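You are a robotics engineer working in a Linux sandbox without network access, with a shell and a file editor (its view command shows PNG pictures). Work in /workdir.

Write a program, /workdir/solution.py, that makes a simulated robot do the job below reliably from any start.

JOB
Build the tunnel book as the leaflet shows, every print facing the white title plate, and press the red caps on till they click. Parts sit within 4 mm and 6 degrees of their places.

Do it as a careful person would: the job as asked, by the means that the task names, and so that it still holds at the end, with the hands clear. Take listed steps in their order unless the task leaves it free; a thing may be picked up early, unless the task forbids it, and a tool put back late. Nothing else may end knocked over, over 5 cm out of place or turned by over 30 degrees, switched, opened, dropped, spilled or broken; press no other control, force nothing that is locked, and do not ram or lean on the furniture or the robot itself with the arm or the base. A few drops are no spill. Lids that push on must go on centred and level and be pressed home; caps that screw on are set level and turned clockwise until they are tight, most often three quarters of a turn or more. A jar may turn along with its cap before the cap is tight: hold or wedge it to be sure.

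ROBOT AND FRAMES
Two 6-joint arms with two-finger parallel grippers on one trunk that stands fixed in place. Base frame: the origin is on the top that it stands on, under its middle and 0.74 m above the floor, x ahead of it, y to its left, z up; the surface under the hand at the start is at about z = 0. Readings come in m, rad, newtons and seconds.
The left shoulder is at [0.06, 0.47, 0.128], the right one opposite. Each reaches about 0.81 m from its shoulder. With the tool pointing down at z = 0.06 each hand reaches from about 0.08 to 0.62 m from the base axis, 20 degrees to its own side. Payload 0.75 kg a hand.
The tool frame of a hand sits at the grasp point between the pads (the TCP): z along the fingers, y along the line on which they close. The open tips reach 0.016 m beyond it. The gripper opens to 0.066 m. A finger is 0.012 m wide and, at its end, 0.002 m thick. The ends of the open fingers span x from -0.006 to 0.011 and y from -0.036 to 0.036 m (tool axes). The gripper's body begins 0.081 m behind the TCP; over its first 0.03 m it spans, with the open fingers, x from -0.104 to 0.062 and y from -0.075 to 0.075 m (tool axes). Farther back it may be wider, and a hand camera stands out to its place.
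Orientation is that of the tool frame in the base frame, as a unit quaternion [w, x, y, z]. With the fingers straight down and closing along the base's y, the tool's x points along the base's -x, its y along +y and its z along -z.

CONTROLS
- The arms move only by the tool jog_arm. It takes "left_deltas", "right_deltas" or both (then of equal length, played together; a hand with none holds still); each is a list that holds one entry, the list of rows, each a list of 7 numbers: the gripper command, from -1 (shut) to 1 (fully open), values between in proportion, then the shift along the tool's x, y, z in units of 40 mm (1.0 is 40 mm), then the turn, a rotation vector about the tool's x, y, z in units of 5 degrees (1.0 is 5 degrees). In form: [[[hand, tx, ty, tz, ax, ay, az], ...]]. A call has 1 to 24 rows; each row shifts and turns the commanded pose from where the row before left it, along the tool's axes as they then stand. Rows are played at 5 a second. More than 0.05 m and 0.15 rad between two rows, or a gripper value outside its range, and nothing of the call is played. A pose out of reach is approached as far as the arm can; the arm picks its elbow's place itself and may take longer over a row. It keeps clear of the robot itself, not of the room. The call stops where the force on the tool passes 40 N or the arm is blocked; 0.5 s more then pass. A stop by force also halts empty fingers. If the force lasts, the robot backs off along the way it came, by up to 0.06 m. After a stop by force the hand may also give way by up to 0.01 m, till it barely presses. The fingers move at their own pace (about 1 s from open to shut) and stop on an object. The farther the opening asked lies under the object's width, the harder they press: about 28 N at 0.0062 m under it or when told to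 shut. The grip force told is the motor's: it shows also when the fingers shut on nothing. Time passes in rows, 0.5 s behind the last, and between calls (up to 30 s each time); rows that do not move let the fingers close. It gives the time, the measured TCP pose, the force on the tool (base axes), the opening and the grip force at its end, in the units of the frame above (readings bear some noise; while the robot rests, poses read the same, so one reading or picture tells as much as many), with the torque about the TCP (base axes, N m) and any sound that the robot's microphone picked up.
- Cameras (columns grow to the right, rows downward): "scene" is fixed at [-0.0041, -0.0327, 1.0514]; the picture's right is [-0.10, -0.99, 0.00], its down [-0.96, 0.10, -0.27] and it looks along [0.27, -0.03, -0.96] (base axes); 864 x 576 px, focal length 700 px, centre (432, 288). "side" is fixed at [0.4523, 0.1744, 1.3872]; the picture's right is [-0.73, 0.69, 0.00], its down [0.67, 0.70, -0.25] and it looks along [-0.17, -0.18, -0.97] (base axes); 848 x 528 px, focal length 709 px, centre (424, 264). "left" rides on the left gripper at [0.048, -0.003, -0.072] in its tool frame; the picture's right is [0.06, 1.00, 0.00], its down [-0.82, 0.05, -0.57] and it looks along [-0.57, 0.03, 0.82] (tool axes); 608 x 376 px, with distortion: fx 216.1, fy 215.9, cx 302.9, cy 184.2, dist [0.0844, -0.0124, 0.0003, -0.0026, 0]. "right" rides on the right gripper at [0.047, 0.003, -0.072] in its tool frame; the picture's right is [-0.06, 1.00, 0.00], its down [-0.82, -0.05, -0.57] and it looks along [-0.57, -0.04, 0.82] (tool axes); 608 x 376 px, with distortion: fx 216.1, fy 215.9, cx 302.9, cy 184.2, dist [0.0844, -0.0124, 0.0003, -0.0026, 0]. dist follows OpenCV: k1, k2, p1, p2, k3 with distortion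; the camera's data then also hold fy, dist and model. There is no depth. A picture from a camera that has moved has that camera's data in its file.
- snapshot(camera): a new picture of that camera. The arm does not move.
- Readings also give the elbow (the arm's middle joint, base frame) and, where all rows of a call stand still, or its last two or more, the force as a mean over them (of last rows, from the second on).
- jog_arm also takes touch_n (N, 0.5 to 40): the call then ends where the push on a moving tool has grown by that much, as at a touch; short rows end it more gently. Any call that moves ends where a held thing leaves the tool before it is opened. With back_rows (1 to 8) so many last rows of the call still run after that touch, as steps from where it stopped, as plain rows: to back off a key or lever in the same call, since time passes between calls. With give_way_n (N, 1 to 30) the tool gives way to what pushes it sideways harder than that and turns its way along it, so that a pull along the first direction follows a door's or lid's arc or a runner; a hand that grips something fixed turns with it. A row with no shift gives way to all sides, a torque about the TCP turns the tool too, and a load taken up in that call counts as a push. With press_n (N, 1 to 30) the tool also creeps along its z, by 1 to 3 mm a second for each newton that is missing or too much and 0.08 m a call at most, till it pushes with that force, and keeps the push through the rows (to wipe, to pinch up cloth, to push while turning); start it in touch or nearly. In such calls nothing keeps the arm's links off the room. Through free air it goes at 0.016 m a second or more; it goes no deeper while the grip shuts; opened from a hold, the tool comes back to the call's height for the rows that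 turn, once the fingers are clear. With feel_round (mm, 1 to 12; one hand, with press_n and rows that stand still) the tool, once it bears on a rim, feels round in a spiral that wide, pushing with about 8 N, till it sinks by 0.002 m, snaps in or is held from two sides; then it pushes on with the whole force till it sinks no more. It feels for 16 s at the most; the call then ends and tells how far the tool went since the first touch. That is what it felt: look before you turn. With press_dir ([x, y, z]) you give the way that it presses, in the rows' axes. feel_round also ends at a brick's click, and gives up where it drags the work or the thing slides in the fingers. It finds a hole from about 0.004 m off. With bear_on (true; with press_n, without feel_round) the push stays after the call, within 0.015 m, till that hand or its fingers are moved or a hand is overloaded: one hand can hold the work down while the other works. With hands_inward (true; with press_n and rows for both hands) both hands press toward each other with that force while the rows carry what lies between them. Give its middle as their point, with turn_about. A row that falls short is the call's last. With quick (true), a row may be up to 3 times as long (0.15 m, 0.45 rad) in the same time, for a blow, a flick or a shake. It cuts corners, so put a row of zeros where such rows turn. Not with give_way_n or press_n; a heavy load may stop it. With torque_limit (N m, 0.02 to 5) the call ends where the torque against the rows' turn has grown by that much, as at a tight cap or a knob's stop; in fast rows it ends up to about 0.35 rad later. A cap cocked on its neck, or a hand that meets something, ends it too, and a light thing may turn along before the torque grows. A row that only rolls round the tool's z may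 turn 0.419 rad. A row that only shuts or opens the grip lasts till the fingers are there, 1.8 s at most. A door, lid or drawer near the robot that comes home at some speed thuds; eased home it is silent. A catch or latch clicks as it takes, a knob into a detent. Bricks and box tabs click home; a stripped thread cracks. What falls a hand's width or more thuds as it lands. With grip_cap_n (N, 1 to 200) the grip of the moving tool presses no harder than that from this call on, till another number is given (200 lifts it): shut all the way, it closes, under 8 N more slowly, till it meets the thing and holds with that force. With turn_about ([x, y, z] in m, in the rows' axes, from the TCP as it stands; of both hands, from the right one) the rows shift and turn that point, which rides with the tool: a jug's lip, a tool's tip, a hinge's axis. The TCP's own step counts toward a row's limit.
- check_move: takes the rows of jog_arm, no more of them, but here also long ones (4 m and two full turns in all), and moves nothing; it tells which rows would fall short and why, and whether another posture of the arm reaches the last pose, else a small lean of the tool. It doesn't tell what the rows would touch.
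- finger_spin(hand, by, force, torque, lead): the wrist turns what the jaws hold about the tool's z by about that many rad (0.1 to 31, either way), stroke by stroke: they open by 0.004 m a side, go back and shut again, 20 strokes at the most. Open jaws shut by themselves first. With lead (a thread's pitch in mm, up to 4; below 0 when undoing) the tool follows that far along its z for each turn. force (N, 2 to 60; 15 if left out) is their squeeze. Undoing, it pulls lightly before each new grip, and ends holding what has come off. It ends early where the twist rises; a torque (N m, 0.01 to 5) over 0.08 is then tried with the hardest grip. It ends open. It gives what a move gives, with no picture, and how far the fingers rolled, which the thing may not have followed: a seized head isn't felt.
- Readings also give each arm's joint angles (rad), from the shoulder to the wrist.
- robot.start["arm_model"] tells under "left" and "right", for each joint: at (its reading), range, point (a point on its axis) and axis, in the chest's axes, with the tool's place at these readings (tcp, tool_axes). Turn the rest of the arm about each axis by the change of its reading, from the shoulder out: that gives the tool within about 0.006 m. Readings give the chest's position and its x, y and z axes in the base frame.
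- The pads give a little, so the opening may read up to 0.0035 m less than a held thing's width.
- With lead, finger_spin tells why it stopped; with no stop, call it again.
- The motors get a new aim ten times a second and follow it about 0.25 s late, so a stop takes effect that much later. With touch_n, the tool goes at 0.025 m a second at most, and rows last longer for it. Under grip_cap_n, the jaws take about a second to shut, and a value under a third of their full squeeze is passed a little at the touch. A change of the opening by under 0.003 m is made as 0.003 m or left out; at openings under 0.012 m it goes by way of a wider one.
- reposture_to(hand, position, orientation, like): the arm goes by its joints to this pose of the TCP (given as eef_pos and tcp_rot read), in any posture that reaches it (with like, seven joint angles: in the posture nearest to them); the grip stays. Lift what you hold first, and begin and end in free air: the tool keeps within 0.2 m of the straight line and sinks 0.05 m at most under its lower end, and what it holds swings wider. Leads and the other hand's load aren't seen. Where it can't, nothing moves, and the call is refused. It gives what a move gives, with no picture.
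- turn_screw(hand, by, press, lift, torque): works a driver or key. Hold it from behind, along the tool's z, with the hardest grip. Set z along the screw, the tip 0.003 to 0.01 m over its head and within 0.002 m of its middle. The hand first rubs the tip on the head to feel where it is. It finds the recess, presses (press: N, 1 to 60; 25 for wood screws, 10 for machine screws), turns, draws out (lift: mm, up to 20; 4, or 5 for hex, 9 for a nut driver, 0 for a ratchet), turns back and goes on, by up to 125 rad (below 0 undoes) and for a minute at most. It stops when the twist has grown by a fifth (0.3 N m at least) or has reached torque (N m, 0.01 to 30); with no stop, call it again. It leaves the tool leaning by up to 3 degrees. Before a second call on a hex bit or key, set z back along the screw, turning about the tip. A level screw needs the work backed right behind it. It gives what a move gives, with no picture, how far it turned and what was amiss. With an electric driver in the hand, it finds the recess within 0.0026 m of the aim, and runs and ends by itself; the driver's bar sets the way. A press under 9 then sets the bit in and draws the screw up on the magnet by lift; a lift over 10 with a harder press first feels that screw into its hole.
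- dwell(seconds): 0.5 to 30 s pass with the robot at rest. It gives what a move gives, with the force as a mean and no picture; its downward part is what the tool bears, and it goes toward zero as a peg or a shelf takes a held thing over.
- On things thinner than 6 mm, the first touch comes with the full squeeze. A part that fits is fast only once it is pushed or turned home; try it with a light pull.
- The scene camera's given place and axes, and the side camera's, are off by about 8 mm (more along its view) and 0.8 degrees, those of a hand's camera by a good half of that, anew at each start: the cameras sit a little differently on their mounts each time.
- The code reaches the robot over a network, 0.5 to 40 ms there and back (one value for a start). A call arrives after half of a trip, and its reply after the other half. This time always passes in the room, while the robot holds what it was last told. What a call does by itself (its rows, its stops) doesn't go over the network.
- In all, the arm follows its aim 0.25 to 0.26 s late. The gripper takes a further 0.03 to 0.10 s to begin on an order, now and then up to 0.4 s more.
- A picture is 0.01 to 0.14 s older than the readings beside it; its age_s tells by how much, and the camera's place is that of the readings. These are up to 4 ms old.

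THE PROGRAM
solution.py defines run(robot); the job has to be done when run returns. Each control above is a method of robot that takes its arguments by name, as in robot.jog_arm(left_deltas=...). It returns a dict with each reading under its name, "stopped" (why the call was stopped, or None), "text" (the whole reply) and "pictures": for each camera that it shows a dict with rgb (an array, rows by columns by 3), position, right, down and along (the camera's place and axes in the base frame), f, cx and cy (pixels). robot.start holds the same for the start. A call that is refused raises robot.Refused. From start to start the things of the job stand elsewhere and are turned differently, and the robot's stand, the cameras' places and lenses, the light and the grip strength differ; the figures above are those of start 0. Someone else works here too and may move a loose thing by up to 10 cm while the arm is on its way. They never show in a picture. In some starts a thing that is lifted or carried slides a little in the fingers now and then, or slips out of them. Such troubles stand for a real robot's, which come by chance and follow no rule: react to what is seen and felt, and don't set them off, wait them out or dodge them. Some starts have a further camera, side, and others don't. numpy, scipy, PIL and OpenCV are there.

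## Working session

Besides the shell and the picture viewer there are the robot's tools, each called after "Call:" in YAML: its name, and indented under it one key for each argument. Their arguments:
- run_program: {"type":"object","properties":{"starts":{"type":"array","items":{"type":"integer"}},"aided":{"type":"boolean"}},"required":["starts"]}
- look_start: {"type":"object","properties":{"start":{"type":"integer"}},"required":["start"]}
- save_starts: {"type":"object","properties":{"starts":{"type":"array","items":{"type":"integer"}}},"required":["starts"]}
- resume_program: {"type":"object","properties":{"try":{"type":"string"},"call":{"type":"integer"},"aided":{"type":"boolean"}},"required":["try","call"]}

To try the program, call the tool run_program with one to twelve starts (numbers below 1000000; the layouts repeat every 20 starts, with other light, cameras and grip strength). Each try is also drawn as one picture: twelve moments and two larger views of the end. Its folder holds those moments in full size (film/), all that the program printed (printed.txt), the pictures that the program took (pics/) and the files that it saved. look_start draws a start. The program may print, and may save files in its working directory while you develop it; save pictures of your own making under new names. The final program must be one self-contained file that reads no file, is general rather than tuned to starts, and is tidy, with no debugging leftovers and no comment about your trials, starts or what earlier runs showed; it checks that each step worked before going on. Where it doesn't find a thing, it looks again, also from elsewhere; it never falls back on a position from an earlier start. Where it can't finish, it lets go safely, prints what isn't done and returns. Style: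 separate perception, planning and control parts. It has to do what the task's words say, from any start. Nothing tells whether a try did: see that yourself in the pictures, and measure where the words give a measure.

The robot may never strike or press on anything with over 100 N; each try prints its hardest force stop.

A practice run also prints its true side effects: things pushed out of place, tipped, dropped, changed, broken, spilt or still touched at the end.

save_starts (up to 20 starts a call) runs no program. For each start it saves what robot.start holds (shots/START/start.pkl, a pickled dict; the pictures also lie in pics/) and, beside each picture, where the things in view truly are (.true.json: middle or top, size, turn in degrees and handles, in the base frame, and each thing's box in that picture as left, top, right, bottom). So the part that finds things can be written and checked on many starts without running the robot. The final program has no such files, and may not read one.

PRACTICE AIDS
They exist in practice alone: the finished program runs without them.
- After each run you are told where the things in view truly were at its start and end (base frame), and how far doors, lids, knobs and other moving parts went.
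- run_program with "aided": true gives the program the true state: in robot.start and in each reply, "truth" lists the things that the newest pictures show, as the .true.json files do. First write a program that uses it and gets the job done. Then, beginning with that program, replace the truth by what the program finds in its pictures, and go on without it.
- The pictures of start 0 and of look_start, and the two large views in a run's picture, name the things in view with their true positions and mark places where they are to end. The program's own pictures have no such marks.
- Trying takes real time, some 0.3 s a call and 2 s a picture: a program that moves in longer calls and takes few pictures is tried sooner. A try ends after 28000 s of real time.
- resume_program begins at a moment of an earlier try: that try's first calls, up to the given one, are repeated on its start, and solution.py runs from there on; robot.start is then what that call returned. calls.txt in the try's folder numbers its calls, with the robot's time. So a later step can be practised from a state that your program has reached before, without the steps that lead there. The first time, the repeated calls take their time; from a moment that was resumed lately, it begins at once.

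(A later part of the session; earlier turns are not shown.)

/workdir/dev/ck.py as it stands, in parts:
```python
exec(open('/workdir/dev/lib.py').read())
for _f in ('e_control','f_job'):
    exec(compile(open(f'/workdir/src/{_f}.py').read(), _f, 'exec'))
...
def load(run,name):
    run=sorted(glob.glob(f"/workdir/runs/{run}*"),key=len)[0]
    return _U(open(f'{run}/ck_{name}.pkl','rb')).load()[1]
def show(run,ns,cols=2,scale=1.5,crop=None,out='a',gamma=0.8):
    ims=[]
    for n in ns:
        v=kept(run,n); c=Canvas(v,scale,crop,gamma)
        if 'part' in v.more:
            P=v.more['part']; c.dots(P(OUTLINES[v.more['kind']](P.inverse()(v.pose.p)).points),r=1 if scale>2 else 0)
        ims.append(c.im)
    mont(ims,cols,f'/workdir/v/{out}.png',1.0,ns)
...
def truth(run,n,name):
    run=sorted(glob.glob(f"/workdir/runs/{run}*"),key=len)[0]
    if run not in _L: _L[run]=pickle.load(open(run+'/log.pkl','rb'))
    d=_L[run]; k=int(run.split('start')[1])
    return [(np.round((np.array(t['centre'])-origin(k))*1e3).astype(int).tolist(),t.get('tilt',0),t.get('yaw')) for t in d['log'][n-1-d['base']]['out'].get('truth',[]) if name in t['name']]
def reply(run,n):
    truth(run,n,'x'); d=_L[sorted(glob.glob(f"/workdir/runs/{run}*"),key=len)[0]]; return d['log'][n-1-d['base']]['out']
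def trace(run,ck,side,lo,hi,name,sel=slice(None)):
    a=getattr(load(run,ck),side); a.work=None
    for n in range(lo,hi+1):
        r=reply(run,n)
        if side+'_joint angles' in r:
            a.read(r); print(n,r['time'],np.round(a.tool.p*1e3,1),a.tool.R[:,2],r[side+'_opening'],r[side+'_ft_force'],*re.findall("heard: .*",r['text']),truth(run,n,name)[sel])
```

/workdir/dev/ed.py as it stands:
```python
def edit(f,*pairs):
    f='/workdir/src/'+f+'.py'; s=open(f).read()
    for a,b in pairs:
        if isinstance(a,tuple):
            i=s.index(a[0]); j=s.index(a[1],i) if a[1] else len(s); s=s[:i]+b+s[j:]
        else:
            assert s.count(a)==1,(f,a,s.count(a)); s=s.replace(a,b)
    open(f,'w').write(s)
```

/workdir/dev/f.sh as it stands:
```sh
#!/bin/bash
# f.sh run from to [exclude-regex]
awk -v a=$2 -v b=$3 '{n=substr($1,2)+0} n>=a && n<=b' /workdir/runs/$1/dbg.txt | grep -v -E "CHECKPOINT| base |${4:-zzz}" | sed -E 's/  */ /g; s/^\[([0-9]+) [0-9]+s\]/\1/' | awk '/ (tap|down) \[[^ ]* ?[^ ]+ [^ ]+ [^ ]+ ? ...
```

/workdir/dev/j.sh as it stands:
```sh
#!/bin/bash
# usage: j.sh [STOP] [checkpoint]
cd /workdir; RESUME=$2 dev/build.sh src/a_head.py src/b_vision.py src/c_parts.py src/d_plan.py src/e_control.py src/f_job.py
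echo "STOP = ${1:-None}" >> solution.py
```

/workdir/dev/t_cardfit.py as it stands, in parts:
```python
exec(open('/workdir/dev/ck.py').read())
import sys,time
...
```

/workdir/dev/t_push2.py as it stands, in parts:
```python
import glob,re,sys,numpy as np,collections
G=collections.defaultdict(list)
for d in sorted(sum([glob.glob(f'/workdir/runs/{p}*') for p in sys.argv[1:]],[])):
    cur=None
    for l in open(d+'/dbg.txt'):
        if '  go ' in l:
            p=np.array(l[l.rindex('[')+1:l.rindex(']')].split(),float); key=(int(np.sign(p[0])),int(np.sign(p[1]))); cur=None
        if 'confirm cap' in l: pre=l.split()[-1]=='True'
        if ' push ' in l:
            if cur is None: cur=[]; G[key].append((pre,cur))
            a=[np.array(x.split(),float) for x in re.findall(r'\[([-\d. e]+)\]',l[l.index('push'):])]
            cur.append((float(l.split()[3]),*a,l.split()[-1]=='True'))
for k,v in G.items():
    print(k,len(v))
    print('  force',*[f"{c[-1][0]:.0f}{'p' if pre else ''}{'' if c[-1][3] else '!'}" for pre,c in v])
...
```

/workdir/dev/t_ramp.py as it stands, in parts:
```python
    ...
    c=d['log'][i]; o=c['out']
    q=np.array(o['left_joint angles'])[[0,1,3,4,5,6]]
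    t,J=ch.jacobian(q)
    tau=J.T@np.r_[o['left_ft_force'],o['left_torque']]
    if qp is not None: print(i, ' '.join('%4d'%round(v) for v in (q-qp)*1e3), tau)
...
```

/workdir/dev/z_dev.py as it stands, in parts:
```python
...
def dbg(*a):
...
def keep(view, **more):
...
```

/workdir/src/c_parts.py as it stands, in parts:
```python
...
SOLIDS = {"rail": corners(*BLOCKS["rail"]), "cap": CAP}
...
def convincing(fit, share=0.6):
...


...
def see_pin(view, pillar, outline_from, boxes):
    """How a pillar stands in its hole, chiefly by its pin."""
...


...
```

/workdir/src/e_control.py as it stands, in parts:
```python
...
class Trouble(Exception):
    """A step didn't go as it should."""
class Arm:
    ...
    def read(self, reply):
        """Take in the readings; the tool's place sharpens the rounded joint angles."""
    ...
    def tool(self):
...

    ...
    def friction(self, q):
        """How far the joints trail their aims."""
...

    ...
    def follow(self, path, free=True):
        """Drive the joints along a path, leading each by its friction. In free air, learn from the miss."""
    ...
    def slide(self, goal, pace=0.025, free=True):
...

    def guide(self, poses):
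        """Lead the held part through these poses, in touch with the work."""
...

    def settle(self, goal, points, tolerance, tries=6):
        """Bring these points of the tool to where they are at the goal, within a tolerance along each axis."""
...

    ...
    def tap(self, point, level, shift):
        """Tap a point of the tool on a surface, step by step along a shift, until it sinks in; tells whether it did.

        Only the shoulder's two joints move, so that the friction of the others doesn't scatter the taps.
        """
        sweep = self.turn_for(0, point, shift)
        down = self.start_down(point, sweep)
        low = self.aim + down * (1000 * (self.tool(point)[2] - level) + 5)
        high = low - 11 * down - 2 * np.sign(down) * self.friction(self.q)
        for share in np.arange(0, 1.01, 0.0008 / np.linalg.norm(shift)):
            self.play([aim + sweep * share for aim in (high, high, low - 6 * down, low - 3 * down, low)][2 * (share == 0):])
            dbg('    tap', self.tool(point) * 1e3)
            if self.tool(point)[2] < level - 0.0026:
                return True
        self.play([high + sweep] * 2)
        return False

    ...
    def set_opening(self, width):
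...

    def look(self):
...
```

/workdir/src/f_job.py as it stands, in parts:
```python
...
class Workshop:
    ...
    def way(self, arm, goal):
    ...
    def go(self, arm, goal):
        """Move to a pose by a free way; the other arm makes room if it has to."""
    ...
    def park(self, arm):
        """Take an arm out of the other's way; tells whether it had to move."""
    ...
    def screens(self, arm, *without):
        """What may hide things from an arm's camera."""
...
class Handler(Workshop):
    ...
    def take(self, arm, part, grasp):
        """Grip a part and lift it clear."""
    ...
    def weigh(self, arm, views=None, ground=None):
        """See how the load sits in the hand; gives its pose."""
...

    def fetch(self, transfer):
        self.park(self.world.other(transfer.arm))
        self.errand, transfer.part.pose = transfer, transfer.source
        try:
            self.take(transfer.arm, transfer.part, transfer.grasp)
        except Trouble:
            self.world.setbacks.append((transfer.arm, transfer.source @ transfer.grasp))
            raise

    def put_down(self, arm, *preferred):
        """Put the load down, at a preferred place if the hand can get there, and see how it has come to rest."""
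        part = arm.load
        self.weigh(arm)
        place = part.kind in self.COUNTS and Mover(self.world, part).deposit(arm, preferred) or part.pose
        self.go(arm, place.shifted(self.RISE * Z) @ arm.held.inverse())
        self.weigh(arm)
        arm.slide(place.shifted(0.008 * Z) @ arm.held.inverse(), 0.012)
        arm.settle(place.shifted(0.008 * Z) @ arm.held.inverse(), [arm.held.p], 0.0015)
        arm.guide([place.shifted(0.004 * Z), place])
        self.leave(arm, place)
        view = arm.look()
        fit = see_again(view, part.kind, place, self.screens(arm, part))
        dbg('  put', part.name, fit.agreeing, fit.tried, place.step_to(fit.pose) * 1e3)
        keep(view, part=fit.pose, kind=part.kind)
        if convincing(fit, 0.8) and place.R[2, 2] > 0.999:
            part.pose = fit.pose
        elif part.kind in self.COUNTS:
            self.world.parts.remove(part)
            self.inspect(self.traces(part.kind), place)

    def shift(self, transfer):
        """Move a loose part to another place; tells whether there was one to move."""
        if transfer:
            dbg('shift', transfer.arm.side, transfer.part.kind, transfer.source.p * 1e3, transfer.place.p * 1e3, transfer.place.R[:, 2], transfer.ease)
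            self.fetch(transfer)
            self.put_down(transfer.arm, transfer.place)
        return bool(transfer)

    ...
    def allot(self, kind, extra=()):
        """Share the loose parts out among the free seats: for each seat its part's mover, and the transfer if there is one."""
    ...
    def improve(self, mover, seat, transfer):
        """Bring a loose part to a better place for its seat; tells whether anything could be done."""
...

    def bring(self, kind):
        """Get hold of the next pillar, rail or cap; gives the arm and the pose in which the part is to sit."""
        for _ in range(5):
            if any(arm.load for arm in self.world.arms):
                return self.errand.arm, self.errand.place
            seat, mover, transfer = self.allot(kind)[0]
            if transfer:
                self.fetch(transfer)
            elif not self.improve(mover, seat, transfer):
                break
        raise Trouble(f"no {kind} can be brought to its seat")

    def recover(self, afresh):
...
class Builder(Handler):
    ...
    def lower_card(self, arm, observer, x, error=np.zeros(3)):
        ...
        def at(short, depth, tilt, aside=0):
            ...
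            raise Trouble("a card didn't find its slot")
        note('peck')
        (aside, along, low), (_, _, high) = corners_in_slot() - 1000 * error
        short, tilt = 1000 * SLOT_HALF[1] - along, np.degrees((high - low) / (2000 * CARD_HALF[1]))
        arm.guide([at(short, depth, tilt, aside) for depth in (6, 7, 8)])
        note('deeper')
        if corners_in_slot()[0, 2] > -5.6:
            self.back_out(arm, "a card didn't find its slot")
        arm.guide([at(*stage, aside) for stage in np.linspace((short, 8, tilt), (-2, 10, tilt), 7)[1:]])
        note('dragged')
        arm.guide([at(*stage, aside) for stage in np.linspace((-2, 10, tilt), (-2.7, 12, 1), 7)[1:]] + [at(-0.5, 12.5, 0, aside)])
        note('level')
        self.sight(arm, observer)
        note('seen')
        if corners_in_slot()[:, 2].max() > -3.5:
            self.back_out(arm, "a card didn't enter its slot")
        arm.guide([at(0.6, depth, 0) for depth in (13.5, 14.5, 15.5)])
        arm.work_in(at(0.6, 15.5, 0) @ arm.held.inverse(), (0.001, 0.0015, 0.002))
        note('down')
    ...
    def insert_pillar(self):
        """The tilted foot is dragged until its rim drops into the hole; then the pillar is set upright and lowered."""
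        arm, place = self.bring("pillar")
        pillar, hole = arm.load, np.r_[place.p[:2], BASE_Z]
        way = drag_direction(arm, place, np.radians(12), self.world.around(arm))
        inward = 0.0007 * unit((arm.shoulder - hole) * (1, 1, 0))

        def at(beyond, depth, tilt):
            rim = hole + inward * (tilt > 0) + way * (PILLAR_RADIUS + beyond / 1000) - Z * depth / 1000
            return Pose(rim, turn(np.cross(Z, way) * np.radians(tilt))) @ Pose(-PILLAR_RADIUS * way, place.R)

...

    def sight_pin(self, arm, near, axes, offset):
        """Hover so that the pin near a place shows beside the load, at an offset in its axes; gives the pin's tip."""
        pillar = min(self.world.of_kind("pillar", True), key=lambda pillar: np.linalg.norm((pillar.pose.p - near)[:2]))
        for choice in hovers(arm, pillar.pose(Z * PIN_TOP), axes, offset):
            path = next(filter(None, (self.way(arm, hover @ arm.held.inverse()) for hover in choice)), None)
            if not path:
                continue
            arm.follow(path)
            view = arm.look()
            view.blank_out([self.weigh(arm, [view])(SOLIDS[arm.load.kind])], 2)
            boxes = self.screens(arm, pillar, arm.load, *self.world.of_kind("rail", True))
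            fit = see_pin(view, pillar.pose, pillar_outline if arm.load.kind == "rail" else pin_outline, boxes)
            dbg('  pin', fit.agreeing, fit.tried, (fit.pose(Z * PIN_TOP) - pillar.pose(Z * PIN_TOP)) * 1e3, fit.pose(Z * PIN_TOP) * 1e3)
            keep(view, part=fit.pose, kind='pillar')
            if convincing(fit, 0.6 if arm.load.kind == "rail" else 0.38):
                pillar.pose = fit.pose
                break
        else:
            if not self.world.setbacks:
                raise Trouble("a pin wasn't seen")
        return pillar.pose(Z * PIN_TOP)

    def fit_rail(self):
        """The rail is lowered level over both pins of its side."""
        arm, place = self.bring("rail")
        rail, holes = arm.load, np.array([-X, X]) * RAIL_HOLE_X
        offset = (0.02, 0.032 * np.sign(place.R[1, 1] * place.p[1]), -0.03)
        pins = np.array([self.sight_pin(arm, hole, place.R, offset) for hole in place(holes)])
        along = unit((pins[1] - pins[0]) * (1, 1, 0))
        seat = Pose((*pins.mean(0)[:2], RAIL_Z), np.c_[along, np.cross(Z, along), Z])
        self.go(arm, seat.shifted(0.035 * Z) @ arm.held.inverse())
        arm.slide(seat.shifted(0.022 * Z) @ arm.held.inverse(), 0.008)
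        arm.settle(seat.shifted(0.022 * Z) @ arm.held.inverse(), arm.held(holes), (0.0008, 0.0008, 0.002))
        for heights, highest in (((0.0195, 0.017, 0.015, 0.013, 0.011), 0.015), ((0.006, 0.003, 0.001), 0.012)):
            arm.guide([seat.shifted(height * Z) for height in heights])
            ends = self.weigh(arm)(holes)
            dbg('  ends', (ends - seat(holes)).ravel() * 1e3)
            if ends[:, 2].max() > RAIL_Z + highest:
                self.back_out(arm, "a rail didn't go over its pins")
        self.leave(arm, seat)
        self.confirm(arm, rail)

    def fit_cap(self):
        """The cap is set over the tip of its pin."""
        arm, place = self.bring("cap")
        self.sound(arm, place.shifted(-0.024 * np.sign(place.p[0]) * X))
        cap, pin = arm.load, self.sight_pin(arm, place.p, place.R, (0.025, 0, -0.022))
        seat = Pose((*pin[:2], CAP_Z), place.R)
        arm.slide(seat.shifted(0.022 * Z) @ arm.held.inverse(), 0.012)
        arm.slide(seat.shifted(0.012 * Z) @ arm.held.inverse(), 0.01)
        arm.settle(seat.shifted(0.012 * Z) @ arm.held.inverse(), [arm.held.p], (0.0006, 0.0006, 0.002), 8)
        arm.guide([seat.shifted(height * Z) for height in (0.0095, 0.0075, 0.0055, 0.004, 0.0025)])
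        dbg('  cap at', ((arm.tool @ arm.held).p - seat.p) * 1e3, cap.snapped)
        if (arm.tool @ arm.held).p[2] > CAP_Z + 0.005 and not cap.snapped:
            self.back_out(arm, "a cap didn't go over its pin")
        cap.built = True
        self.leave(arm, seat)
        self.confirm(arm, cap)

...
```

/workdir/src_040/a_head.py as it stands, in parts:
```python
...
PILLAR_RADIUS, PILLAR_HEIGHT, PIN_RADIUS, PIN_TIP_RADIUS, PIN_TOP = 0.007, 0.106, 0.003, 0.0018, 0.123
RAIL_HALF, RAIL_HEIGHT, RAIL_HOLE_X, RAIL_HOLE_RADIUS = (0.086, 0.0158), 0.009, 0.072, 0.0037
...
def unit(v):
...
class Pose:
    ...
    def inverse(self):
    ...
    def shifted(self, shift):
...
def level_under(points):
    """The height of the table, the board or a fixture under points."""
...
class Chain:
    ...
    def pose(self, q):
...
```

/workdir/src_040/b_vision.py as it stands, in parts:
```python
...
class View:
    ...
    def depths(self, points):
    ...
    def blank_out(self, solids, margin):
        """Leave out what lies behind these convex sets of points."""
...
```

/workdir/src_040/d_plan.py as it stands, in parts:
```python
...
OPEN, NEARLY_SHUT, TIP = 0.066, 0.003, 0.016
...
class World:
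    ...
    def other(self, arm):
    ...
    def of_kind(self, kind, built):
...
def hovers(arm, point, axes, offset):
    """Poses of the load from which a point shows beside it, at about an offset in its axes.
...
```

```bash
cd /workdir && python3 - <<'E'
exec(open('/workdir/dev/ed.py').read())
edit('e_control',("""        Only the shoulder's two joints move, so that the friction of the others doesn't scatter the taps.
""","""        Only the shoulder's two joints move, so that the friction of the others doesn't scatter the taps.
        The load gives a little in the fingers at each tap, so a small gain in depth counts only if it's sudden.
"""),
("""        high = low - 11 * down - 2 * np.sign(down) * self.friction(self.q)
""","""        high, depths = low - 11 * down - 2 * np.sign(down) * self.friction(self.q), [np.inf]
"""),
("""            if self.tool(point)[2] < level - 0.0026:
                return True
""","""            depths.append(level - self.tool(point)[2])
            if depths[-1] > np.clip(depths[-2] + 0.0012, 0.0028, 0.0038):
                return True
"""))
edit('f_job',("""np.linspace((short, 8, tilt), (-2, 10, tilt), 7)[1:]])""","""np.linspace((short, 8, tilt), (-2, 10, tilt), 7)[1:]])"""),
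("""np.linspace((-2, 10, tilt), (-2.7, 12, 1), 7)[1:]] + [at(-0.5, 12.5, 0, aside)])""","""np.linspace((-2, 10, tilt), (-4, 12, 1), 7)[1:]] + [at(-1, 12.5, 0, aside)])"""),
("""        self.go(arm, place.shifted(self.RISE * Z) @ arm.held.inverse())
        self.weigh(arm)
        arm.slide(place.shifted(0.008 * Z) @ arm.held.inverse(), 0.012)
        arm.settle(place.shifted(0.008 * Z) @ arm.held.inverse(), [arm.held.p], 0.0015)
        arm.guide([place.shifted(0.004 * Z), place])
""","""        clear = 0.008 + max(0, level_under(place.p) - place.p[2])
        self.go(arm, place.shifted(self.RISE * Z) @ arm.held.inverse())
        self.weigh(arm)
        arm.slide(place.shifted(clear * Z) @ arm.held.inverse(), 0.012)
        arm.settle(place.shifted(clear * Z) @ arm.held.inverse(), [arm.held.p], 0.0015)
        arm.guide([place.shifted(height * Z) for height in np.arange(0, clear - 0.002, 0.004)[::-1]])
"""),
("""    def bring(self, kind):
        \"\"\"Get hold of the next pillar, rail or cap; gives the arm and the pose in which the part is to sit.\"\"\"
        for _ in range(5):
            if any(arm.load for arm in self.world.arms):
                return self.errand.arm, self.errand.place
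            seat, mover, transfer = self.allot(kind)[0]
            if transfer:
                self.fetch(transfer)
            elif not self.improve(mover, seat, transfer):
                break
        raise Trouble(f"no {kind} can be brought to its seat")
""","""    def next_transfer(self, kind):
        \"\"\"The transfer of the next pillar, rail or cap to its seat; the part is first moved if it has to be.\"\"\"
        for _ in range(4):
            if any(arm.load for arm in self.world.arms):
                return self.errand
            seat, mover, transfer = self.allot(kind)[0]
            if transfer:
                return transfer
            if not self.improve(mover, seat, transfer):
                break
        raise Trouble(f"no {kind} can be brought to its seat")
"""),
("""    def fetch(self, transfer):
        self.park(self.world.other(transfer.arm))
        self.errand, transfer.part.pose = transfer, transfer.source
        try:
            self.take(transfer.arm, transfer.part, transfer.grasp)
        except Trouble:
            self.world.setbacks.append((transfer.arm, transfer.source @ transfer.grasp))
            raise
""","""    def fetch(self, transfer):
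        \"\"\"Get hold of a transfer's part; gives the arm and the pose to which the part is to go.\"\"\"
        if not transfer.arm.load:
            self.park(self.world.other(transfer.arm))
            self.errand, transfer.part.pose = transfer, transfer.source
            try:
                self.take(transfer.arm, transfer.part, transfer.grasp)
            except Trouble:
                self.world.setbacks.append((transfer.arm, transfer.source @ transfer.grasp))
                raise
        return transfer.arm, transfer.place
"""),
("""            self.fetch(transfer)
            self.put_down(transfer.arm, transfer.place)
""","""            self.put_down(*self.fetch(transfer))
"""),
('self.bring("pillar")','self.fetch(self.next_transfer("pillar"))'),
('self.bring("cap")','self.fetch(self.next_transfer("cap"))'),
(("    def sight_pin(","        along = unit((pins[1]"),'''    def sight_pin(self, transfer, near, offset):
        """Hover so that the pin near a place shows beside a transfer's part, at an offset in its axes; gives the pin's tip."""
        arm, bare = transfer.arm, transfer.part.kind == "rail"
        pillar = min(self.world.of_kind("pillar", True), key=lambda pillar: np.linalg.norm((pillar.pose.p - near)[:2]))
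        for choice in hovers(arm, pillar.pose(Z * PIN_TOP), transfer.place.R, offset):
            grasp = arm.held.inverse() if arm.load else transfer.grasp
            path = next(filter(None, (self.way(arm, hover @ grasp) for hover in choice)), None)
            if not path:
                continue
            arm.follow(path)
            view = arm.look()
            if arm.load:
                view.blank_out([self.weigh(arm, [view])(SOLIDS[arm.load.kind])], 2)
            boxes = self.screens(arm, pillar, arm.load, *self.world.of_kind("rail", True))
            fit = see_pin(view, pillar.pose, pillar_outline if bare else pin_outline, boxes)
            dbg('  pin', fit.agreeing, fit.tried, (fit.pose(Z * PIN_TOP) - pillar.pose(Z * PIN_TOP)) * 1e3, fit.pose(Z * PIN_TOP) * 1e3)
            keep(view, part=fit.pose, kind='pillar')
            if convincing(fit, 0.6 if bare else 0.38):
                pillar.pose = fit.pose
                break
        else:
            if not self.world.setbacks:
                self.world.setbacks.append((arm, transfer.place @ transfer.grasp))
                raise Trouble("a pin wasn't seen")
        return pillar.pose(Z * PIN_TOP)

    def fit_rail(self):
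        """The hand looks at both pins of its side, fetches the rail and lowers it level over them."""
        transfer, holes = self.next_transfer("rail"), np.array([-X, X]) * RAIL_HOLE_X
        arm, rail, place = transfer.arm, transfer.part, transfer.place
        self.park(self.world.other(arm))
        if not arm.load:
            arm.set_opening(OPEN)
        offset = (0.02, 0.032 * np.sign(place.R[1, 1] * place.p[1]), -0.03)
        pins = np.array([self.sight_pin(transfer, hole, offset) for hole in place(holes)])
        self.fetch(transfer)
'''),
("""        self.go(arm, seat.shifted(0.035 * Z) @ arm.held.inverse())
""","""        self.go(arm, seat.shifted(0.035 * Z) @ arm.held.inverse())
        self.weigh(arm)
"""),
("self.sight_pin(arm, place.p, place.R, (0.025, 0, -0.022))","self.sight_pin(self.errand, place.p, (0.025, 0, -0.022))"))
E
dev/f.sh 040_start45 505 640 "settled| go " | head -50
```

```text
505 confirm pillar 89 100 [-0.1 -0.5 1.2 2.8 -4.3 0. ] False
505 STEP 17 rail 1 0
505 allot rail [ 85. -100. 85. 85.]
511 before rail 73 74 [ 0.6 1.3 -0.4 0.6 -0.5 1.1]
514 gripped 30.80
519 in hand 60 64 [ 1.2 0.2 -0.8 3.8 4.1 -6. ] at [ 90.3 46.3 179.6]
519 pin 17 38 [-1. 2.4 -0.1] [ 72.9 71.9 147. ]
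521 in hand 60 64 [ 0. -0.1 0. 3.5 1.6 3.8] at [ 85.9 42. 192. ]
521 pin 82 110 [-1.9 -1.2 0.1] [ 72. 68.4 147.1]
523 TROUBLE the left arm stopped: stopped in row 8 (left hand): the held thing left the tool; the commanded pose is now the measured one
523 STEP 17 rail 1 1
523 LOST rail 0.00
526 locate right 87 101 [-1.4 -1. -0.9 2.4 -5.2 -0.6]
528 locate right 127 139 [-0.4 -0.9 0.1 1.5 -1.9 0.6]
530 locate right 74 74 [ 1.1 1.4 0.4 -2.4 0.6 1.3]
532 locate right 92 102 [ 1. -0.4 -0.8 -0.2 3.5 -1.1]
534 locate right 77 90 [-2.1 -1. -2.2 2. -5.4 0.2]
538 inspect rail [-58.1 91.7 51.3] -> [-58.3 93.1 18.2] [-0. -0. 1.] 8 43
542 inspect rail [-61.4 64.6 38.5] -> [-68.6 75.2 42.3] [-0. 0. 1.] 8 60
545 inspect rail [39. 1.1 44.8] -> [47.9 6.1 65.2] [-0.9 0.4 -0. ] 35 76
547 inspect rail [39.7 1.3 45. ] -> [36.6 11.1 49.6] [-0.5 0.4 0.8] 25 53
551 locate left 89 112 [-1.1 1.1 -1.2 0.5 -2.3 0.5]
553 locate left 70 90 [-3.2 -0.5 -2.5 2. -9.6 -1.8]
556 inspect rail [29.9 -8.6 52.5] -> [26.4 -5.5 44.9] [-0. -0. 1.] 54 103
558 inspect rail [ 6.6 -11.7 50.8] -> [14.2 2.5 42. ] [0. 0.1 1. ] 59 80
558 allot rail [-100. -100. -100. 85.]
558 TROUBLE no rail can be brought to its seat
558 STEP 17 rail 1 2
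558 allot rail [-100. -100. -100. 85.]
558 TROUBLE no rail can be brought to its seat
558 STEP 17 rail 1 3
558 allot rail [-100. -100. -100. 85.]
558 TROUBLE no rail can be brought to its seat
558 STEP 17 rail 1 4
558 allot rail [-100. -100. -100. 85.]
558 TROUBLE no rail can be brought to its seat
558 STEP 17 rail 1 5
558 allot rail [-100. -100. -100. 85.]
558 TROUBLE no rail can be brought to its seat
558 STEP 17 rail 1 6
558 allot rail [-100. -100. -100. 85.]
558 TROUBLE no rail can be brought to its seat
558 STEP 17 rail 1 7
558 allot rail [-100. -100. -100. 85.]
558 TROUBLE no rail can be brought to its seat
558 STEP 17 0
```

```bash
cd /workdir && python3 - <<'E'
exec(open('/workdir/dev/ed.py').read())
edit('f_job',("""            if not self.world.setbacks:
                self.world.setbacks.append((arm, transfer.place @ transfer.grasp))
""","""            if arm.load and not self.world.setbacks:
"""))
exec(open('/workdir/dev/ck.py').read())
show('040_start45',[528,530,534,538,551,553],3,1.0)
E
```

```text
(no output)
```

View /workdir/v/a.png

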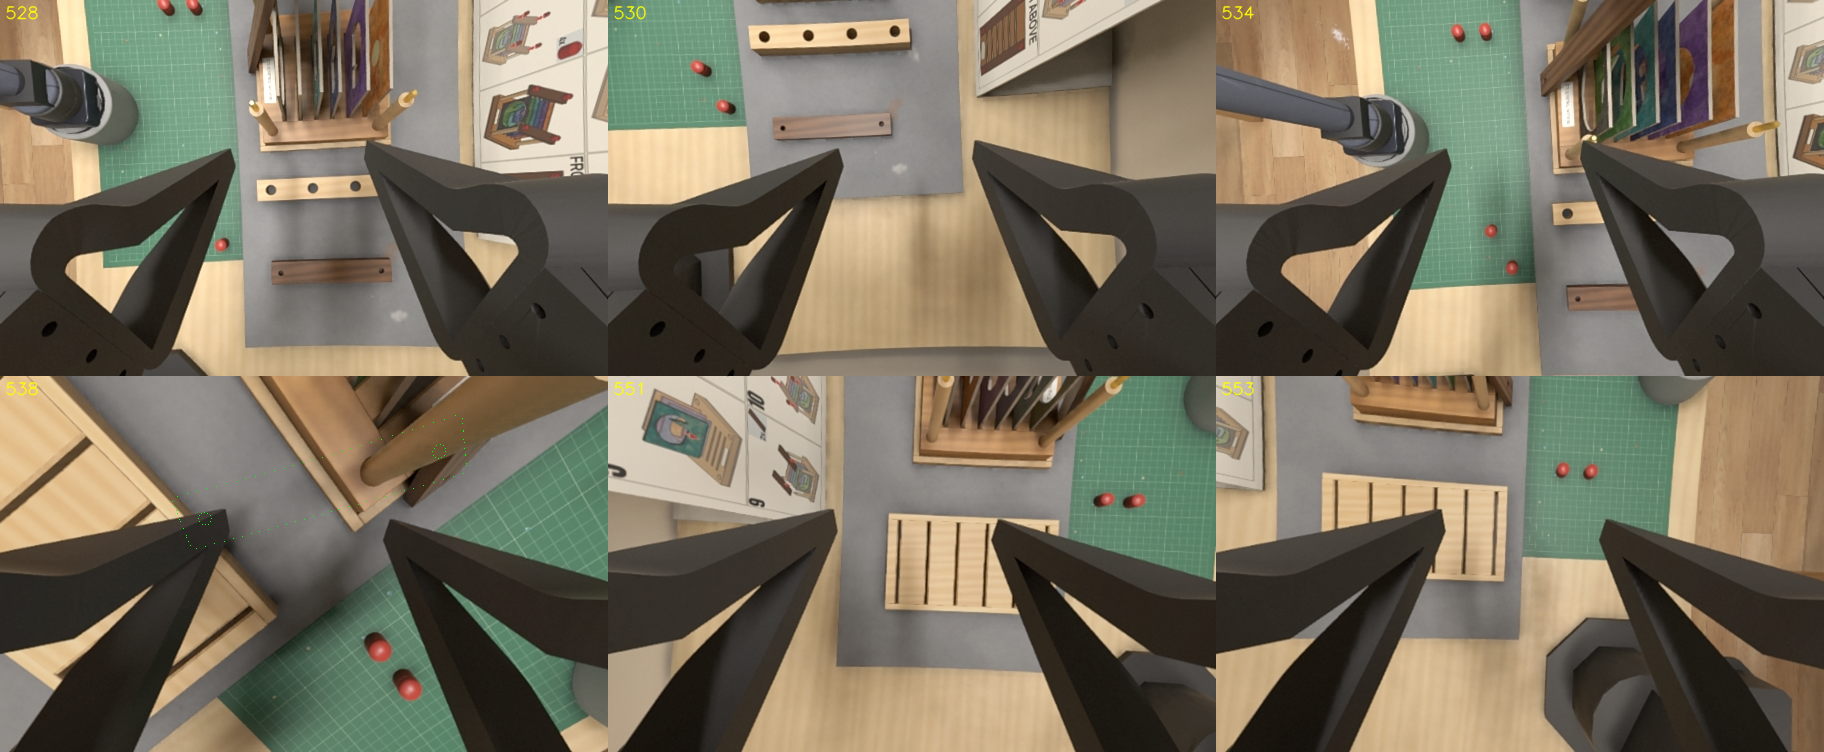

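```bash
cd /workdir && dev/j.sh && cat dev/sum.sh
```

```text
#!/bin/bash
# summary of the last N runs
cd /workdir; for d in $(ls -d runs/* | tail -${1:-1}); do echo "== $d $(grep -c STEP $d/dbg.txt) steps; last: $(grep STEP $d/dbg.txt | tail -1) | $(tail -n 3 $d/printed.txt | head -c 150 | tr '\n' ' ')"; grep -E "TROUBLE|LOST|Error|refused|felt" $d/dbg.txt | cut -c1-130 | head -${2:-8}; done
```

Call:
run_program:
  starts: [56,54,44,45,70,62]
  aided: true

```text
start 56: the program ran to its end; ended at 1093 s after 738 calls; force stops 0; side effects: none; picture: runs/042_start56/film.png
truly, at the start (base frame, m): black scene card middle [0.275, 0.25, 0.071], turned -90.0 degrees; green scene card middle [0.395, 0.25, 0.071], turned -90.0 degrees; teal scene card middle [0.195, 0.25, 0.071], turned -90.0 degrees; blue scene card middle [0.315, 0.25, 0.071], turned -90.0 degrees; purple scene card middle [0.235, 0.25, 0.071], turned -90.0 degrees; orange scene card middle [0.355, 0.25, 0.071], turned -90.0 degrees; pillar middle [0.205, -0.13, 0.08], turned 90.0 degrees; pillar middle [0.265, -0.13, 0.08], turned 90.0 degrees; pillar middle [0.325, -0.13, 0.08], turned 90.0 degrees; pillar middle [0.385, -0.13, 0.08], turned 90.0 degrees; top rail middle [0.285, -0.252, 0.023], turned -90.0 degrees; top rail middle [0.285, -0.318, 0.023], turned -90.0 degrees; red end cap middle [0.185, -0.21, 0.027], turned 14.0 degrees; red end cap middle [0.145, -0.217, 0.009], turned -143.0 degrees; red end cap middle [0.325, -0.192, 0.027], turned 90.0 degrees; red end cap middle [0.413, 0.012, 0.027], turned -82.0 degrees
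truly, at the end (base frame, m): black scene card middle [0.23, 0.02, 0.077], turned -90.0 degrees; green scene card middle [0.254, 0.019, 0.077], turned -90.0 degrees; teal scene card middle [0.274, 0.019, 0.077], turned -90.0 degrees; blue scene card middle [0.298, 0.019, 0.077], turned -90.0 degrees; purple scene card middle [0.318, 0.019, 0.077], turned -90.0 degrees; orange scene card middle [0.342, 0.019, 0.077], turned -90.0 degrees; pillar middle [0.213, -0.048, 0.086], turned 88.0 degrees; pillar middle [0.357, 0.088, 0.086], turned 16.0 degrees; pillar middle [0.213, 0.089, 0.086], turned 80.0 degrees; pillar middle [0.356, -0.049, 0.086], turned 138.0 degrees; top rail middle [0.285, 0.088, 0.135], turned -90.0 degrees; top rail middle [0.285, -0.049, 0.135], turned -90.0 degrees; red end cap middle [0.213, 0.089, 0.148], turned 112.0 degrees; red end cap middle [0.213, -0.048, 0.148], turned -83.0 degrees; red end cap middle [0.356, -0.049, 0.148], turned 110.0 degrees; red end cap middle [0.357, 0.088, 0.148], turned 78.0 degrees

start 54: the program ran to its end; ended at 1103 s after 727 calls; force stops 0; side effects: none; picture: runs/042_start54/film.png
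truly, at the start (base frame, m): black scene card middle [0.275, 0.25, 0.071], turned -90.0 degrees; green scene card middle [0.395, 0.25, 0.071], turned -90.0 degrees; teal scene card middle [0.195, 0.25, 0.071], turned -90.0 degrees; blue scene card middle [0.315, 0.25, 0.071], turned -90.0 degrees; purple scene card middle [0.235, 0.25, 0.071], turned -90.0 degrees; orange scene card middle [0.355, 0.25, 0.071], turned -90.0 degrees; pillar middle [0.205, -0.13, 0.08], turned 90.0 degrees; pillar middle [0.265, -0.13, 0.08], turned 90.0 degrees; pillar middle [0.325, -0.13, 0.08], turned 90.0 degrees; pillar middle [0.385, -0.13, 0.08], turned 90.0 degrees; top rail middle [0.387, -0.226, 0.023], turned -93.0 degrees; top rail middle [0.288, -0.37, 0.02], turned -43.0 degrees; red end cap middle [0.223, -0.222, 0.027], turned -98.0 degrees; red end cap middle [0.103, -0.151, 0.009], turned 180.0 degrees; red end cap middle [0.468, -0.108, 0.027], turned 111.0 degrees; red end cap middle [0.415, -0.087, 0.027], turned 159.0 degrees
truly, at the end (base frame, m): black scene card middle [0.23, 0.02, 0.077], turned -90.0 degrees; green scene card middle [0.252, 0.02, 0.077], turned -90.0 degrees; teal scene card middle [0.276, 0.02, 0.077], turned -90.0 degrees; blue scene card middle [0.296, 0.02, 0.077], turned -90.0 degrees; purple scene card middle [0.32, 0.02, 0.077], turned -90.0 degrees; orange scene card middle [0.342, 0.02, 0.077], turned -90.0 degrees; pillar middle [0.213, -0.047, 0.086], turned 89.0 degrees; pillar middle [0.358, 0.088, 0.086], turned 153.0 degrees; pillar middle [0.214, 0.089, 0.086], turned -122.0 degrees; pillar middle [0.357, -0.048, 0.086], turned 136.0 degrees; top rail middle [0.284, -0.047, 0.135], turned 90.0 degrees; top rail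 middle [0.286, 0.089, 0.135], turned 90.0 degrees; red end cap middle [0.213, -0.047, 0.148], turned -77.0 degrees; red end cap middle [0.358, 0.088, 0.148], turned 2.0 degrees; red end cap middle [0.357, -0.048, 0.148], turned 16.0 degrees; red end cap middle [0.214, 0.089, 0.148], turned -179.0 degrees

start 44: the program ran to its end; ended at 1173 s after 784 calls; force stops 0; side effects: none; picture: runs/042_start44/film.png
truly, at the start (base frame, m): black scene card middle [0.275, 0.25, 0.071], turned -90.0 degrees; green scene card middle [0.395, 0.25, 0.071], turned -90.0 degrees; teal scene card middle [0.195, 0.25, 0.071], turned -90.0 degrees; blue scene card middle [0.315, 0.25, 0.071], turned -90.0 degrees; purple scene card middle [0.235, 0.25, 0.071], turned -90.0 degrees; orange scene card middle [0.355, 0.25, 0.071], turned -90.0 degrees; pillar middle [0.205, -0.13, 0.08], turned 90.0 degrees; pillar middle [0.265, -0.13, 0.08], turned 90.0 degrees; pillar middle [0.325, -0.13, 0.08], turned 90.0 degrees; pillar middle [0.385, -0.13, 0.08], turned 90.0 degrees; top rail middle [0.285, -0.252, 0.023], turned -90.0 degrees; top rail middle [0.376, -0.359, 0.023], turned 41.0 degrees; red end cap middle [0.168, -0.22, 0.027], turned -122.0 degrees; red end cap middle [0.109, -0.206, 0.009], turned 86.0 degrees; red end cap middle [0.405, 0.063, 0.027], turned 143.0 degrees; red end cap middle [0.453, 0.021, 0.027], turned -5.0 degrees
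truly, at the end (base frame, m): black scene card middle [0.231, 0.021, 0.077], turned -90.0 degrees; green scene card middle [0.254, 0.02, 0.077], turned -90.0 degrees; teal scene card middle [0.277, 0.021, 0.077], turned -90.0 degrees; blue scene card middle [0.299, 0.021, 0.077], turned -90.0 degrees; purple scene card middle [0.321, 0.021, 0.077], turned -90.0 degrees; orange scene card middle [0.343, 0.02, 0.077], turned -90.0 degrees; pillar middle [0.214, -0.047, 0.086], turned 88.0 degrees; pillar middle [0.358, 0.089, 0.086], turned 22.0 degrees; pillar middle [0.213, 0.089, 0.086], turned 87.0 degrees; pillar middle [0.357, -0.048, 0.086], turned 137.0 degrees; top rail middle [0.285, -0.048, 0.135], turned 90.0 degrees; top rail middle [0.286, 0.089, 0.135], turned -90.0 degrees; red end cap middle [0.214, -0.047, 0.148], turned -122.0 degrees; red end cap middle [0.357, -0.048, 0.148], turned 64.0 degrees; red end cap middle [0.358, 0.089, 0.148], turned -98.0 degrees; red end cap middle [0.213, 0.089, 0.148], turned -141.0 degrees

start 45: the program ran to its end; ended at 1262 s after 853 calls; force stops 0; side effects: none; picture: runs/042_start45/film.png
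truly, at the start (base frame, m): black scene card middle [0.325, 0.25, 0.071], turned -90.0 degrees; green scene card middle [0.445, 0.25, 0.071], turned -90.0 degrees; teal scene card middle [0.245, 0.25, 0.071], turned -90.0 degrees; blue scene card middle [0.365, 0.25, 0.071], turned -90.0 degrees; purple scene card middle [0.285, 0.25, 0.071], turned -90.0 degrees; orange scene card middle [0.405, 0.25, 0.071], turned -90.0 degrees; pillar middle [0.255, -0.13, 0.08], turned 90.0 degrees; pillar middle [0.315, -0.13, 0.08], turned 90.0 degrees; pillar middle [0.375, -0.13, 0.08], turned 90.0 degrees; pillar middle [0.435, -0.13, 0.08], turned 90.0 degrees; top rail middle [0.335, -0.252, 0.023], turned -90.0 degrees; top rail middle [0.367, -0.339, 0.023], turned -70.0 degrees; red end cap middle [0.17, -0.212, 0.009], turned -51.0 degrees; red end cap middle [0.14, -0.155, 0.009], turned 69.0 degrees; red end cap middle [0.486, 0.015, 0.027], turned 25.0 degrees; red end cap middle [0.473, -0.145, 0.027], turned -129.0 degrees
truly, at the end (base frame, m): black scene card middle [0.28, 0.02, 0.077], turned -90.0 degrees; green scene card middle [0.302, 0.02, 0.077], turned -90.0 degrees; teal scene card middle [0.326, 0.02, 0.077], turned -90.0 degrees; blue scene card middle [0.348, 0.019, 0.077], turned -90.0 degrees; purple scene card middle [0.37, 0.02, 0.077], turned -90.0 degrees; orange scene card middle [0.392, 0.019, 0.077], turned -90.0 degrees; pillar middle [0.263, -0.048, 0.086], turned 103.0 degrees; pillar middle [0.407, 0.088, 0.086], turned 33.0 degrees; pillar middle [0.263, 0.088, 0.086], turned 85.0 degrees; pillar middle [0.407, -0.049, 0.086], turned 165.0 degrees; top rail middle [0.335, -0.049, 0.135], turned -90.0 degrees; top rail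 middle [0.335, 0.088, 0.135], turned 90.0 degrees; red end cap middle [0.263, -0.048, 0.148], turned -50.0 degrees; red end cap middle [0.407, 0.088, 0.148], turned -130.0 degrees; red end cap middle [0.407, -0.049, 0.148], turned -135.0 degrees; red end cap middle [0.264, 0.088, 0.148], turned -108.0 degrees

start 70: the program ran to its end; ended at 1063 s after 740 calls; force stops 0; side effects: none; picture: runs/042_start70/film.png
truly, at the start (base frame, m): black scene card middle [0.275, 0.2, 0.071], turned -90.0 degrees; green scene card middle [0.395, 0.2, 0.071], turned -90.0 degrees; teal scene card middle [0.195, 0.2, 0.071], turned -90.0 degrees; blue scene card middle [0.315, 0.2, 0.071], turned -90.0 degrees; purple scene card middle [0.235, 0.2, 0.071], turned -90.0 degrees; orange scene card middle [0.355, 0.2, 0.071], turned -90.0 degrees; pillar middle [0.205, -0.18, 0.08], turned 90.0 degrees; pillar middle [0.265, -0.18, 0.08], turned 90.0 degrees; pillar middle [0.325, -0.18, 0.08], turned 90.0 degrees; pillar middle [0.385, -0.18, 0.08], turned 90.0 degrees; top rail middle [0.356, -0.301, 0.023], turned 105.0 degrees; top rail middle [0.285, -0.368, 0.023], turned -90.0 degrees; red end cap middle [0.177, -0.289, 0.027], turned 149.0 degrees; red end cap middle [0.117, -0.235, 0.009], turned -83.0 degrees; red end cap middle [0.431, -0.064, 0.027], turned -45.0 degrees; red end cap middle [0.442, -0.014, 0.027], turned -79.0 degrees
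truly, at the end (base frame, m): black scene card middle [0.23, -0.029, 0.077], turned -90.0 degrees; green scene card middle [0.252, -0.029, 0.077], turned -90.0 degrees; teal scene card middle [0.276, -0.029, 0.077], turned -90.0 degrees; blue scene card middle [0.298, -0.03, 0.077], turned -90.0 degrees; purple scene card middle [0.32, -0.029, 0.077], turned -90.0 degrees; orange scene card middle [0.342, -0.03, 0.077], turned -90.0 degrees; pillar middle [0.212, -0.097, 0.086], turned 90.0 degrees; pillar middle [0.357, 0.038, 0.086], turned 134.0 degrees; pillar middle [0.213, 0.039, 0.086], turned -139.0 degrees; pillar middle [0.356, -0.098, 0.086], turned -180.0 degrees; top rail middle [0.284, 0.039, 0.135], turned -90.0 degrees; top rail middle [0.285, -0.098, 0.135], turned -90.0 degrees; red end cap middle [0.212, -0.097, 0.148], turned 148.0 degrees; red end cap middle [0.357, 0.038, 0.15], turned 77.0 degrees; red end cap middle [0.213, 0.039, 0.148], turned -121.0 degrees; red end cap middle [0.356, -0.098, 0.148], turned 176.0 degrees

start 62: the program ran to its end; ended at 1170 s after 833 calls; force stops 0; side effects: none; picture: runs/042_start62/film.png
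truly, at the start (base frame, m): black scene card middle [0.325, 0.15, 0.071], turned -90.0 degrees; green scene card middle [0.445, 0.15, 0.071], turned -90.0 degrees; teal scene card middle [0.245, 0.15, 0.071], turned -90.0 degrees; blue scene card middle [0.365, 0.15, 0.071], turned -90.0 degrees; purple scene card middle [0.285, 0.15, 0.071], turned -90.0 degrees; orange scene card middle [0.405, 0.15, 0.071], turned -90.0 degrees; pillar middle [0.255, -0.23, 0.08], turned 90.0 degrees; pillar middle [0.315, -0.23, 0.08], turned 90.0 degrees; pillar middle [0.375, -0.23, 0.08], turned 90.0 degrees; pillar middle [0.435, -0.23, 0.08], turned 90.0 degrees; top rail middle [0.335, -0.352, 0.023], turned -90.0 degrees; top rail middle [0.431, -0.44, 0.023], turned 92.0 degrees; red end cap middle [0.16, -0.287, 0.009], turned -162.0 degrees; red end cap middle [0.206, -0.324, 0.027], turned 175.0 degrees; red end cap middle [0.478, -0.213, 0.027], turned -116.0 degrees; red end cap middle [0.512, -0.277, 0.027], turned -179.0 degrees
truly, at the end (base frame, m): black scene card middle [0.28, -0.079, 0.077], turned -90.0 degrees; green scene card middle [0.301, -0.079, 0.077], turned -90.0 degrees; teal scene card middle [0.326, -0.08, 0.077], turned -90.0 degrees; blue scene card middle [0.345, -0.08, 0.077], turned -90.0 degrees; purple scene card middle [0.367, -0.08, 0.077], turned -90.0 degrees; orange scene card middle [0.39, -0.08, 0.077], turned -90.0 degrees; pillar middle [0.262, -0.147, 0.086], turned 133.0 degrees; pillar middle [0.407, -0.012, 0.086], turned 15.0 degrees; pillar middle [0.262, -0.011, 0.086], turned 88.0 degrees; pillar middle [0.406, -0.148, 0.086], turned 149.0 degrees; top rail middle [0.334, -0.148, 0.135], turned -90.0 degrees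; top rail middle [0.334, -0.011, 0.135], turned 90.0 degrees; red end cap middle [0.262, -0.011, 0.148], turned -116.0 degrees; red end cap middle [0.262, -0.147, 0.148], turned -164.0 degrees; red end cap middle [0.407, -0.012, 0.148], turned 146.0 degrees; red end cap middle [0.406, -0.148, 0.148], turned 179.0 degrees
```

```bash
cd /workdir && dev/sum.sh 6; a=$(grep -m1 "STEP 19" runs/042_start70/dbg.txt | sed -E 's/^\[([0-9]+).*/\1/'); b=$(grep -m1 "STEP 20" runs/042_start70/dbg.txt | sed -E 's/^\[([0-9]+).*/\1/'); dev/f.sh 042_start70 $a $b "settled| go | down "; python3 - <<'E'
exec(open('/workdir/dev/ck.py').read())
for n in range(480,741):
    r=reply('042_start70',n); h=re.findall("heard: .*",r['text'])
    if h: print(n,r['time'],h,[t[0] for t in truth('042_start70',n,'cap') if t[0][2]>100])
E
```

```text
== runs/042_start44 25 steps; last: [782 1165s] STEP 23 clearing the hands 0 | 
[293 462s] TROUBLE a card didn't enter its slot
== runs/042_start45 27 steps; last: [851 1254s] STEP 23 clearing the hands 0 | 
[518 763s] TROUBLE the left arm stopped: stopped in row 1 (left hand): the held thing left the tool; the commanded pose is now the
[518 763s] LOST rail 0.00
[568 867s] TROUBLE no rail can be brought to its seat
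[699 1055s] TROUBLE a pin wasn't seen
== runs/042_start54 24 steps; last: [725 1095s] STEP 23 clearing the hands 0 | 
== runs/042_start56 26 steps; last: [736 1085s] STEP 23 clearing the hands 0 | 
[79 150s] TROUBLE the right arm stopped: stopped in row 5 (right hand): the held thing left the tool; the commanded pose is now th
[79 150s] LOST rail 0.00
[455 706s] TROUBLE a pillar didn't enter its hole
== runs/042_start62 27 steps; last: [831 1162s] STEP 23 clearing the hands 0 | 
[512 742s] TROUBLE a rail didn't go over its pins
[613 868s] TROUBLE a cap isn't where it was
[732 1054s] TROUBLE a cap didn't go over its pin
== runs/042_start70 27 steps; last: [738 1056s] STEP 23 clearing the hands 0 | 
[498 742s] TROUBLE a rail didn't go over its pins
[508 754s] TROUBLE a rail didn't go over its pins
[540 796s] TROUBLE the right arm stopped: stopped in row 6 (right hand): the held thing left the tool; the commanded pose is now t
[540 796s] LOST rail 0.00
570 confirm rail 68 78 [ 0.1 0.2 1. 2. -7.5 -9.4] False
570 STEP 19 cap 1 0
570 allot cap [-100. 85. 85. -100. -100. 85. 85. -100. 85. 85. 85. 85. 85. 85. 85. 85.]
575 before cap 48 48 [-0.9 -0.9 0.3 -0.1 -0.3 0.1]
578 gripped 16.50
583 in hand 31 31 [ 0.2 -0.4 0. -0.3 -4.3 -1.2] at [ 50.1 65.7 162.2]
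589 in hand 32 32 [ 0.1 -0. -0.9 9. -10. -0.2] at [ 47.4 67.3 139. ]
592 in hand 31 31 [-0.1 0. -0. -0.7 1.1 0.1] at [ 54.1 50.8 170.8]
592 pin 46 56 [ 0.7 -0.9 0. ] [ 72.5 67.6 147.1]
595 cap at [-0.3 -0.5 2.4] False
598 confirm cap 48 48 [-0.3 -0.5 0.7 0.4 -1.2 0.4] False
603 push 2.50 [-0.2 0.4 -0.4] [ 10. -13.3 18. ] True
604 push 5.00 [-0.2 0.9 -0.8] [ 7.1 -10.8 20.9] True
605 push 7.50 [-0.5 1.4 -0.9] [-4.8 7.1 13.7] True
606 push 10.00 [-0.9 1.4 -0.9] [-10.8 16.5 11.7] True
607 push 12.50 [-0.3 0.4 -0.9] [-2.5 3.3 23.3] True
611 confirm cap 46 48 [-0. 0.3 0.8 2.7 -0.6 -0.3] True
611 STEP 20 cap 2 0
611 allot cap [-100. 85. -100. 85. 85. 85. 85. 85. 85.]
539 794.8 ['heard: thud'] []
602 892.1 ['heard: snap'] [[72, 68, 150]]
653 953.6 ['heard: snap'] [[72, 68, 150], [-72, 68, 148]]
696 1008.7 ['heard: snap'] [[72, 68, 150], [-72, 69, 148], [70, -69, 148]]
734 1052.0 ['heard: snap'] [[-73, -68, 148], [72, 68, 150], [-72, 69, 148], [71, -68, 148]]
```

```bash
cd /workdir && python3 - <<'E'
exec(open('/workdir/dev/ck.py').read())
run='042_start70'
a=load(run,19).left; a.work=None
for n in range(593,612):
    r=reply(run,n)
    if 'left_joint angles' in r: a.read(r)
    T=[(t['name'][:7],t['centre'],t.get('tilt',0)) for t in r.get('truth',[]) if abs(t['centre'][0]-0.357)<0.01 and abs(t['centre'][1]-0.038)<0.01]
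    print(n,r['time'],np.round(a.tool(Z*TIP)*1e3,1),r.get('left_opening'),r.get('left_ft_force'),*re.findall("heard: .*",r['text']),T)
print(reply(run,602)['text'][-400:])
E
python3 dev/t_push2.py 040 042 | tail -30 | cut -c1-200
```

```text
593 880.5 [ 74.2  68.8 168.8] 0.0165 [11.7, -28.6, 7.1] [('pillar', [0.357, 0.038, 0.086], 0), ('red end', [0.358, 0.038, 0.172], 1)]
594 881.6 [ 73.8  68.8 157.3] 0.0165 [2.4, -5.6, 5.5] [('pillar', [0.357, 0.038, 0.086], 0), ('red end', [0.357, 0.038, 0.16], 1)]
595 883.3 [ 73.4  68.7 147.5] 0.0165 [11.5, -27.5, 5.3] [('pillar', [0.357, 0.038, 0.086], 0), ('red end', [0.357, 0.038, 0.15], 1)]
596 884.2 [ 73.3  68.7 147.4] 0.0304 [12.1, -26.8, 4.3] [('pillar', [0.357, 0.038, 0.086], 0), ('red end', [0.357, 0.038, 0.15], 0)]
597 885.8 [ 74.9  67.8 188.4] 0.0304 [-10.7, 23.9, -9.3] [('pillar', [0.357, 0.038, 0.086], 0), ('red end', [0.357, 0.038, 0.15], 0)]
(1, 1) 17
  force 10 8 8 5 8 5 8 10 8 8 5 8 8 8 8 8 12
  maxF  27 24 16 14 22 29 19 22 23 18 28 20 21 23 18 16 25
  drift 4 3 1 1 2 2 1 1 1 1 1 1 1 1 1 4 2
(-1, 1) 17
  force 8 10 10 10 10 8 8 8 10 5 5 8 10 10 10 5 5
  maxF  28 20 23 19 26 14 16 21 16 19 16 23 20 16 22 18 22
  drift 1 2 0 1 1 1 1 1 1 1 0 1 1 1 1 2 1
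(1, -1) 20
  force 10 8 8 8 10! 8 15 20 8 10 12 2 10 8 8 8 5 8 8 8
  maxF  20 35 24 16 28 27 40 40 22 27 21 27 17 32 18 32 21 19 17 20
  drift 2 3 1 1 3 3 3 2 1 3 2 1 1 3 1 3 1 0 1 1
(-1, -1) 17
  force 10 8 8 10 10 8 5 10 10 8 5 8 10 10 8 10 10
  maxF  21 16 16 16 23 21 19 17 21 18 19 21 18 18 23 20 19
  drift 1 1 1 2 1 0 1 1 1 0 1 1 2 1 1 2 1Traceback (most recent call last):
  File "<stdin>", line 8, in <module>
KeyError: 'time'
```

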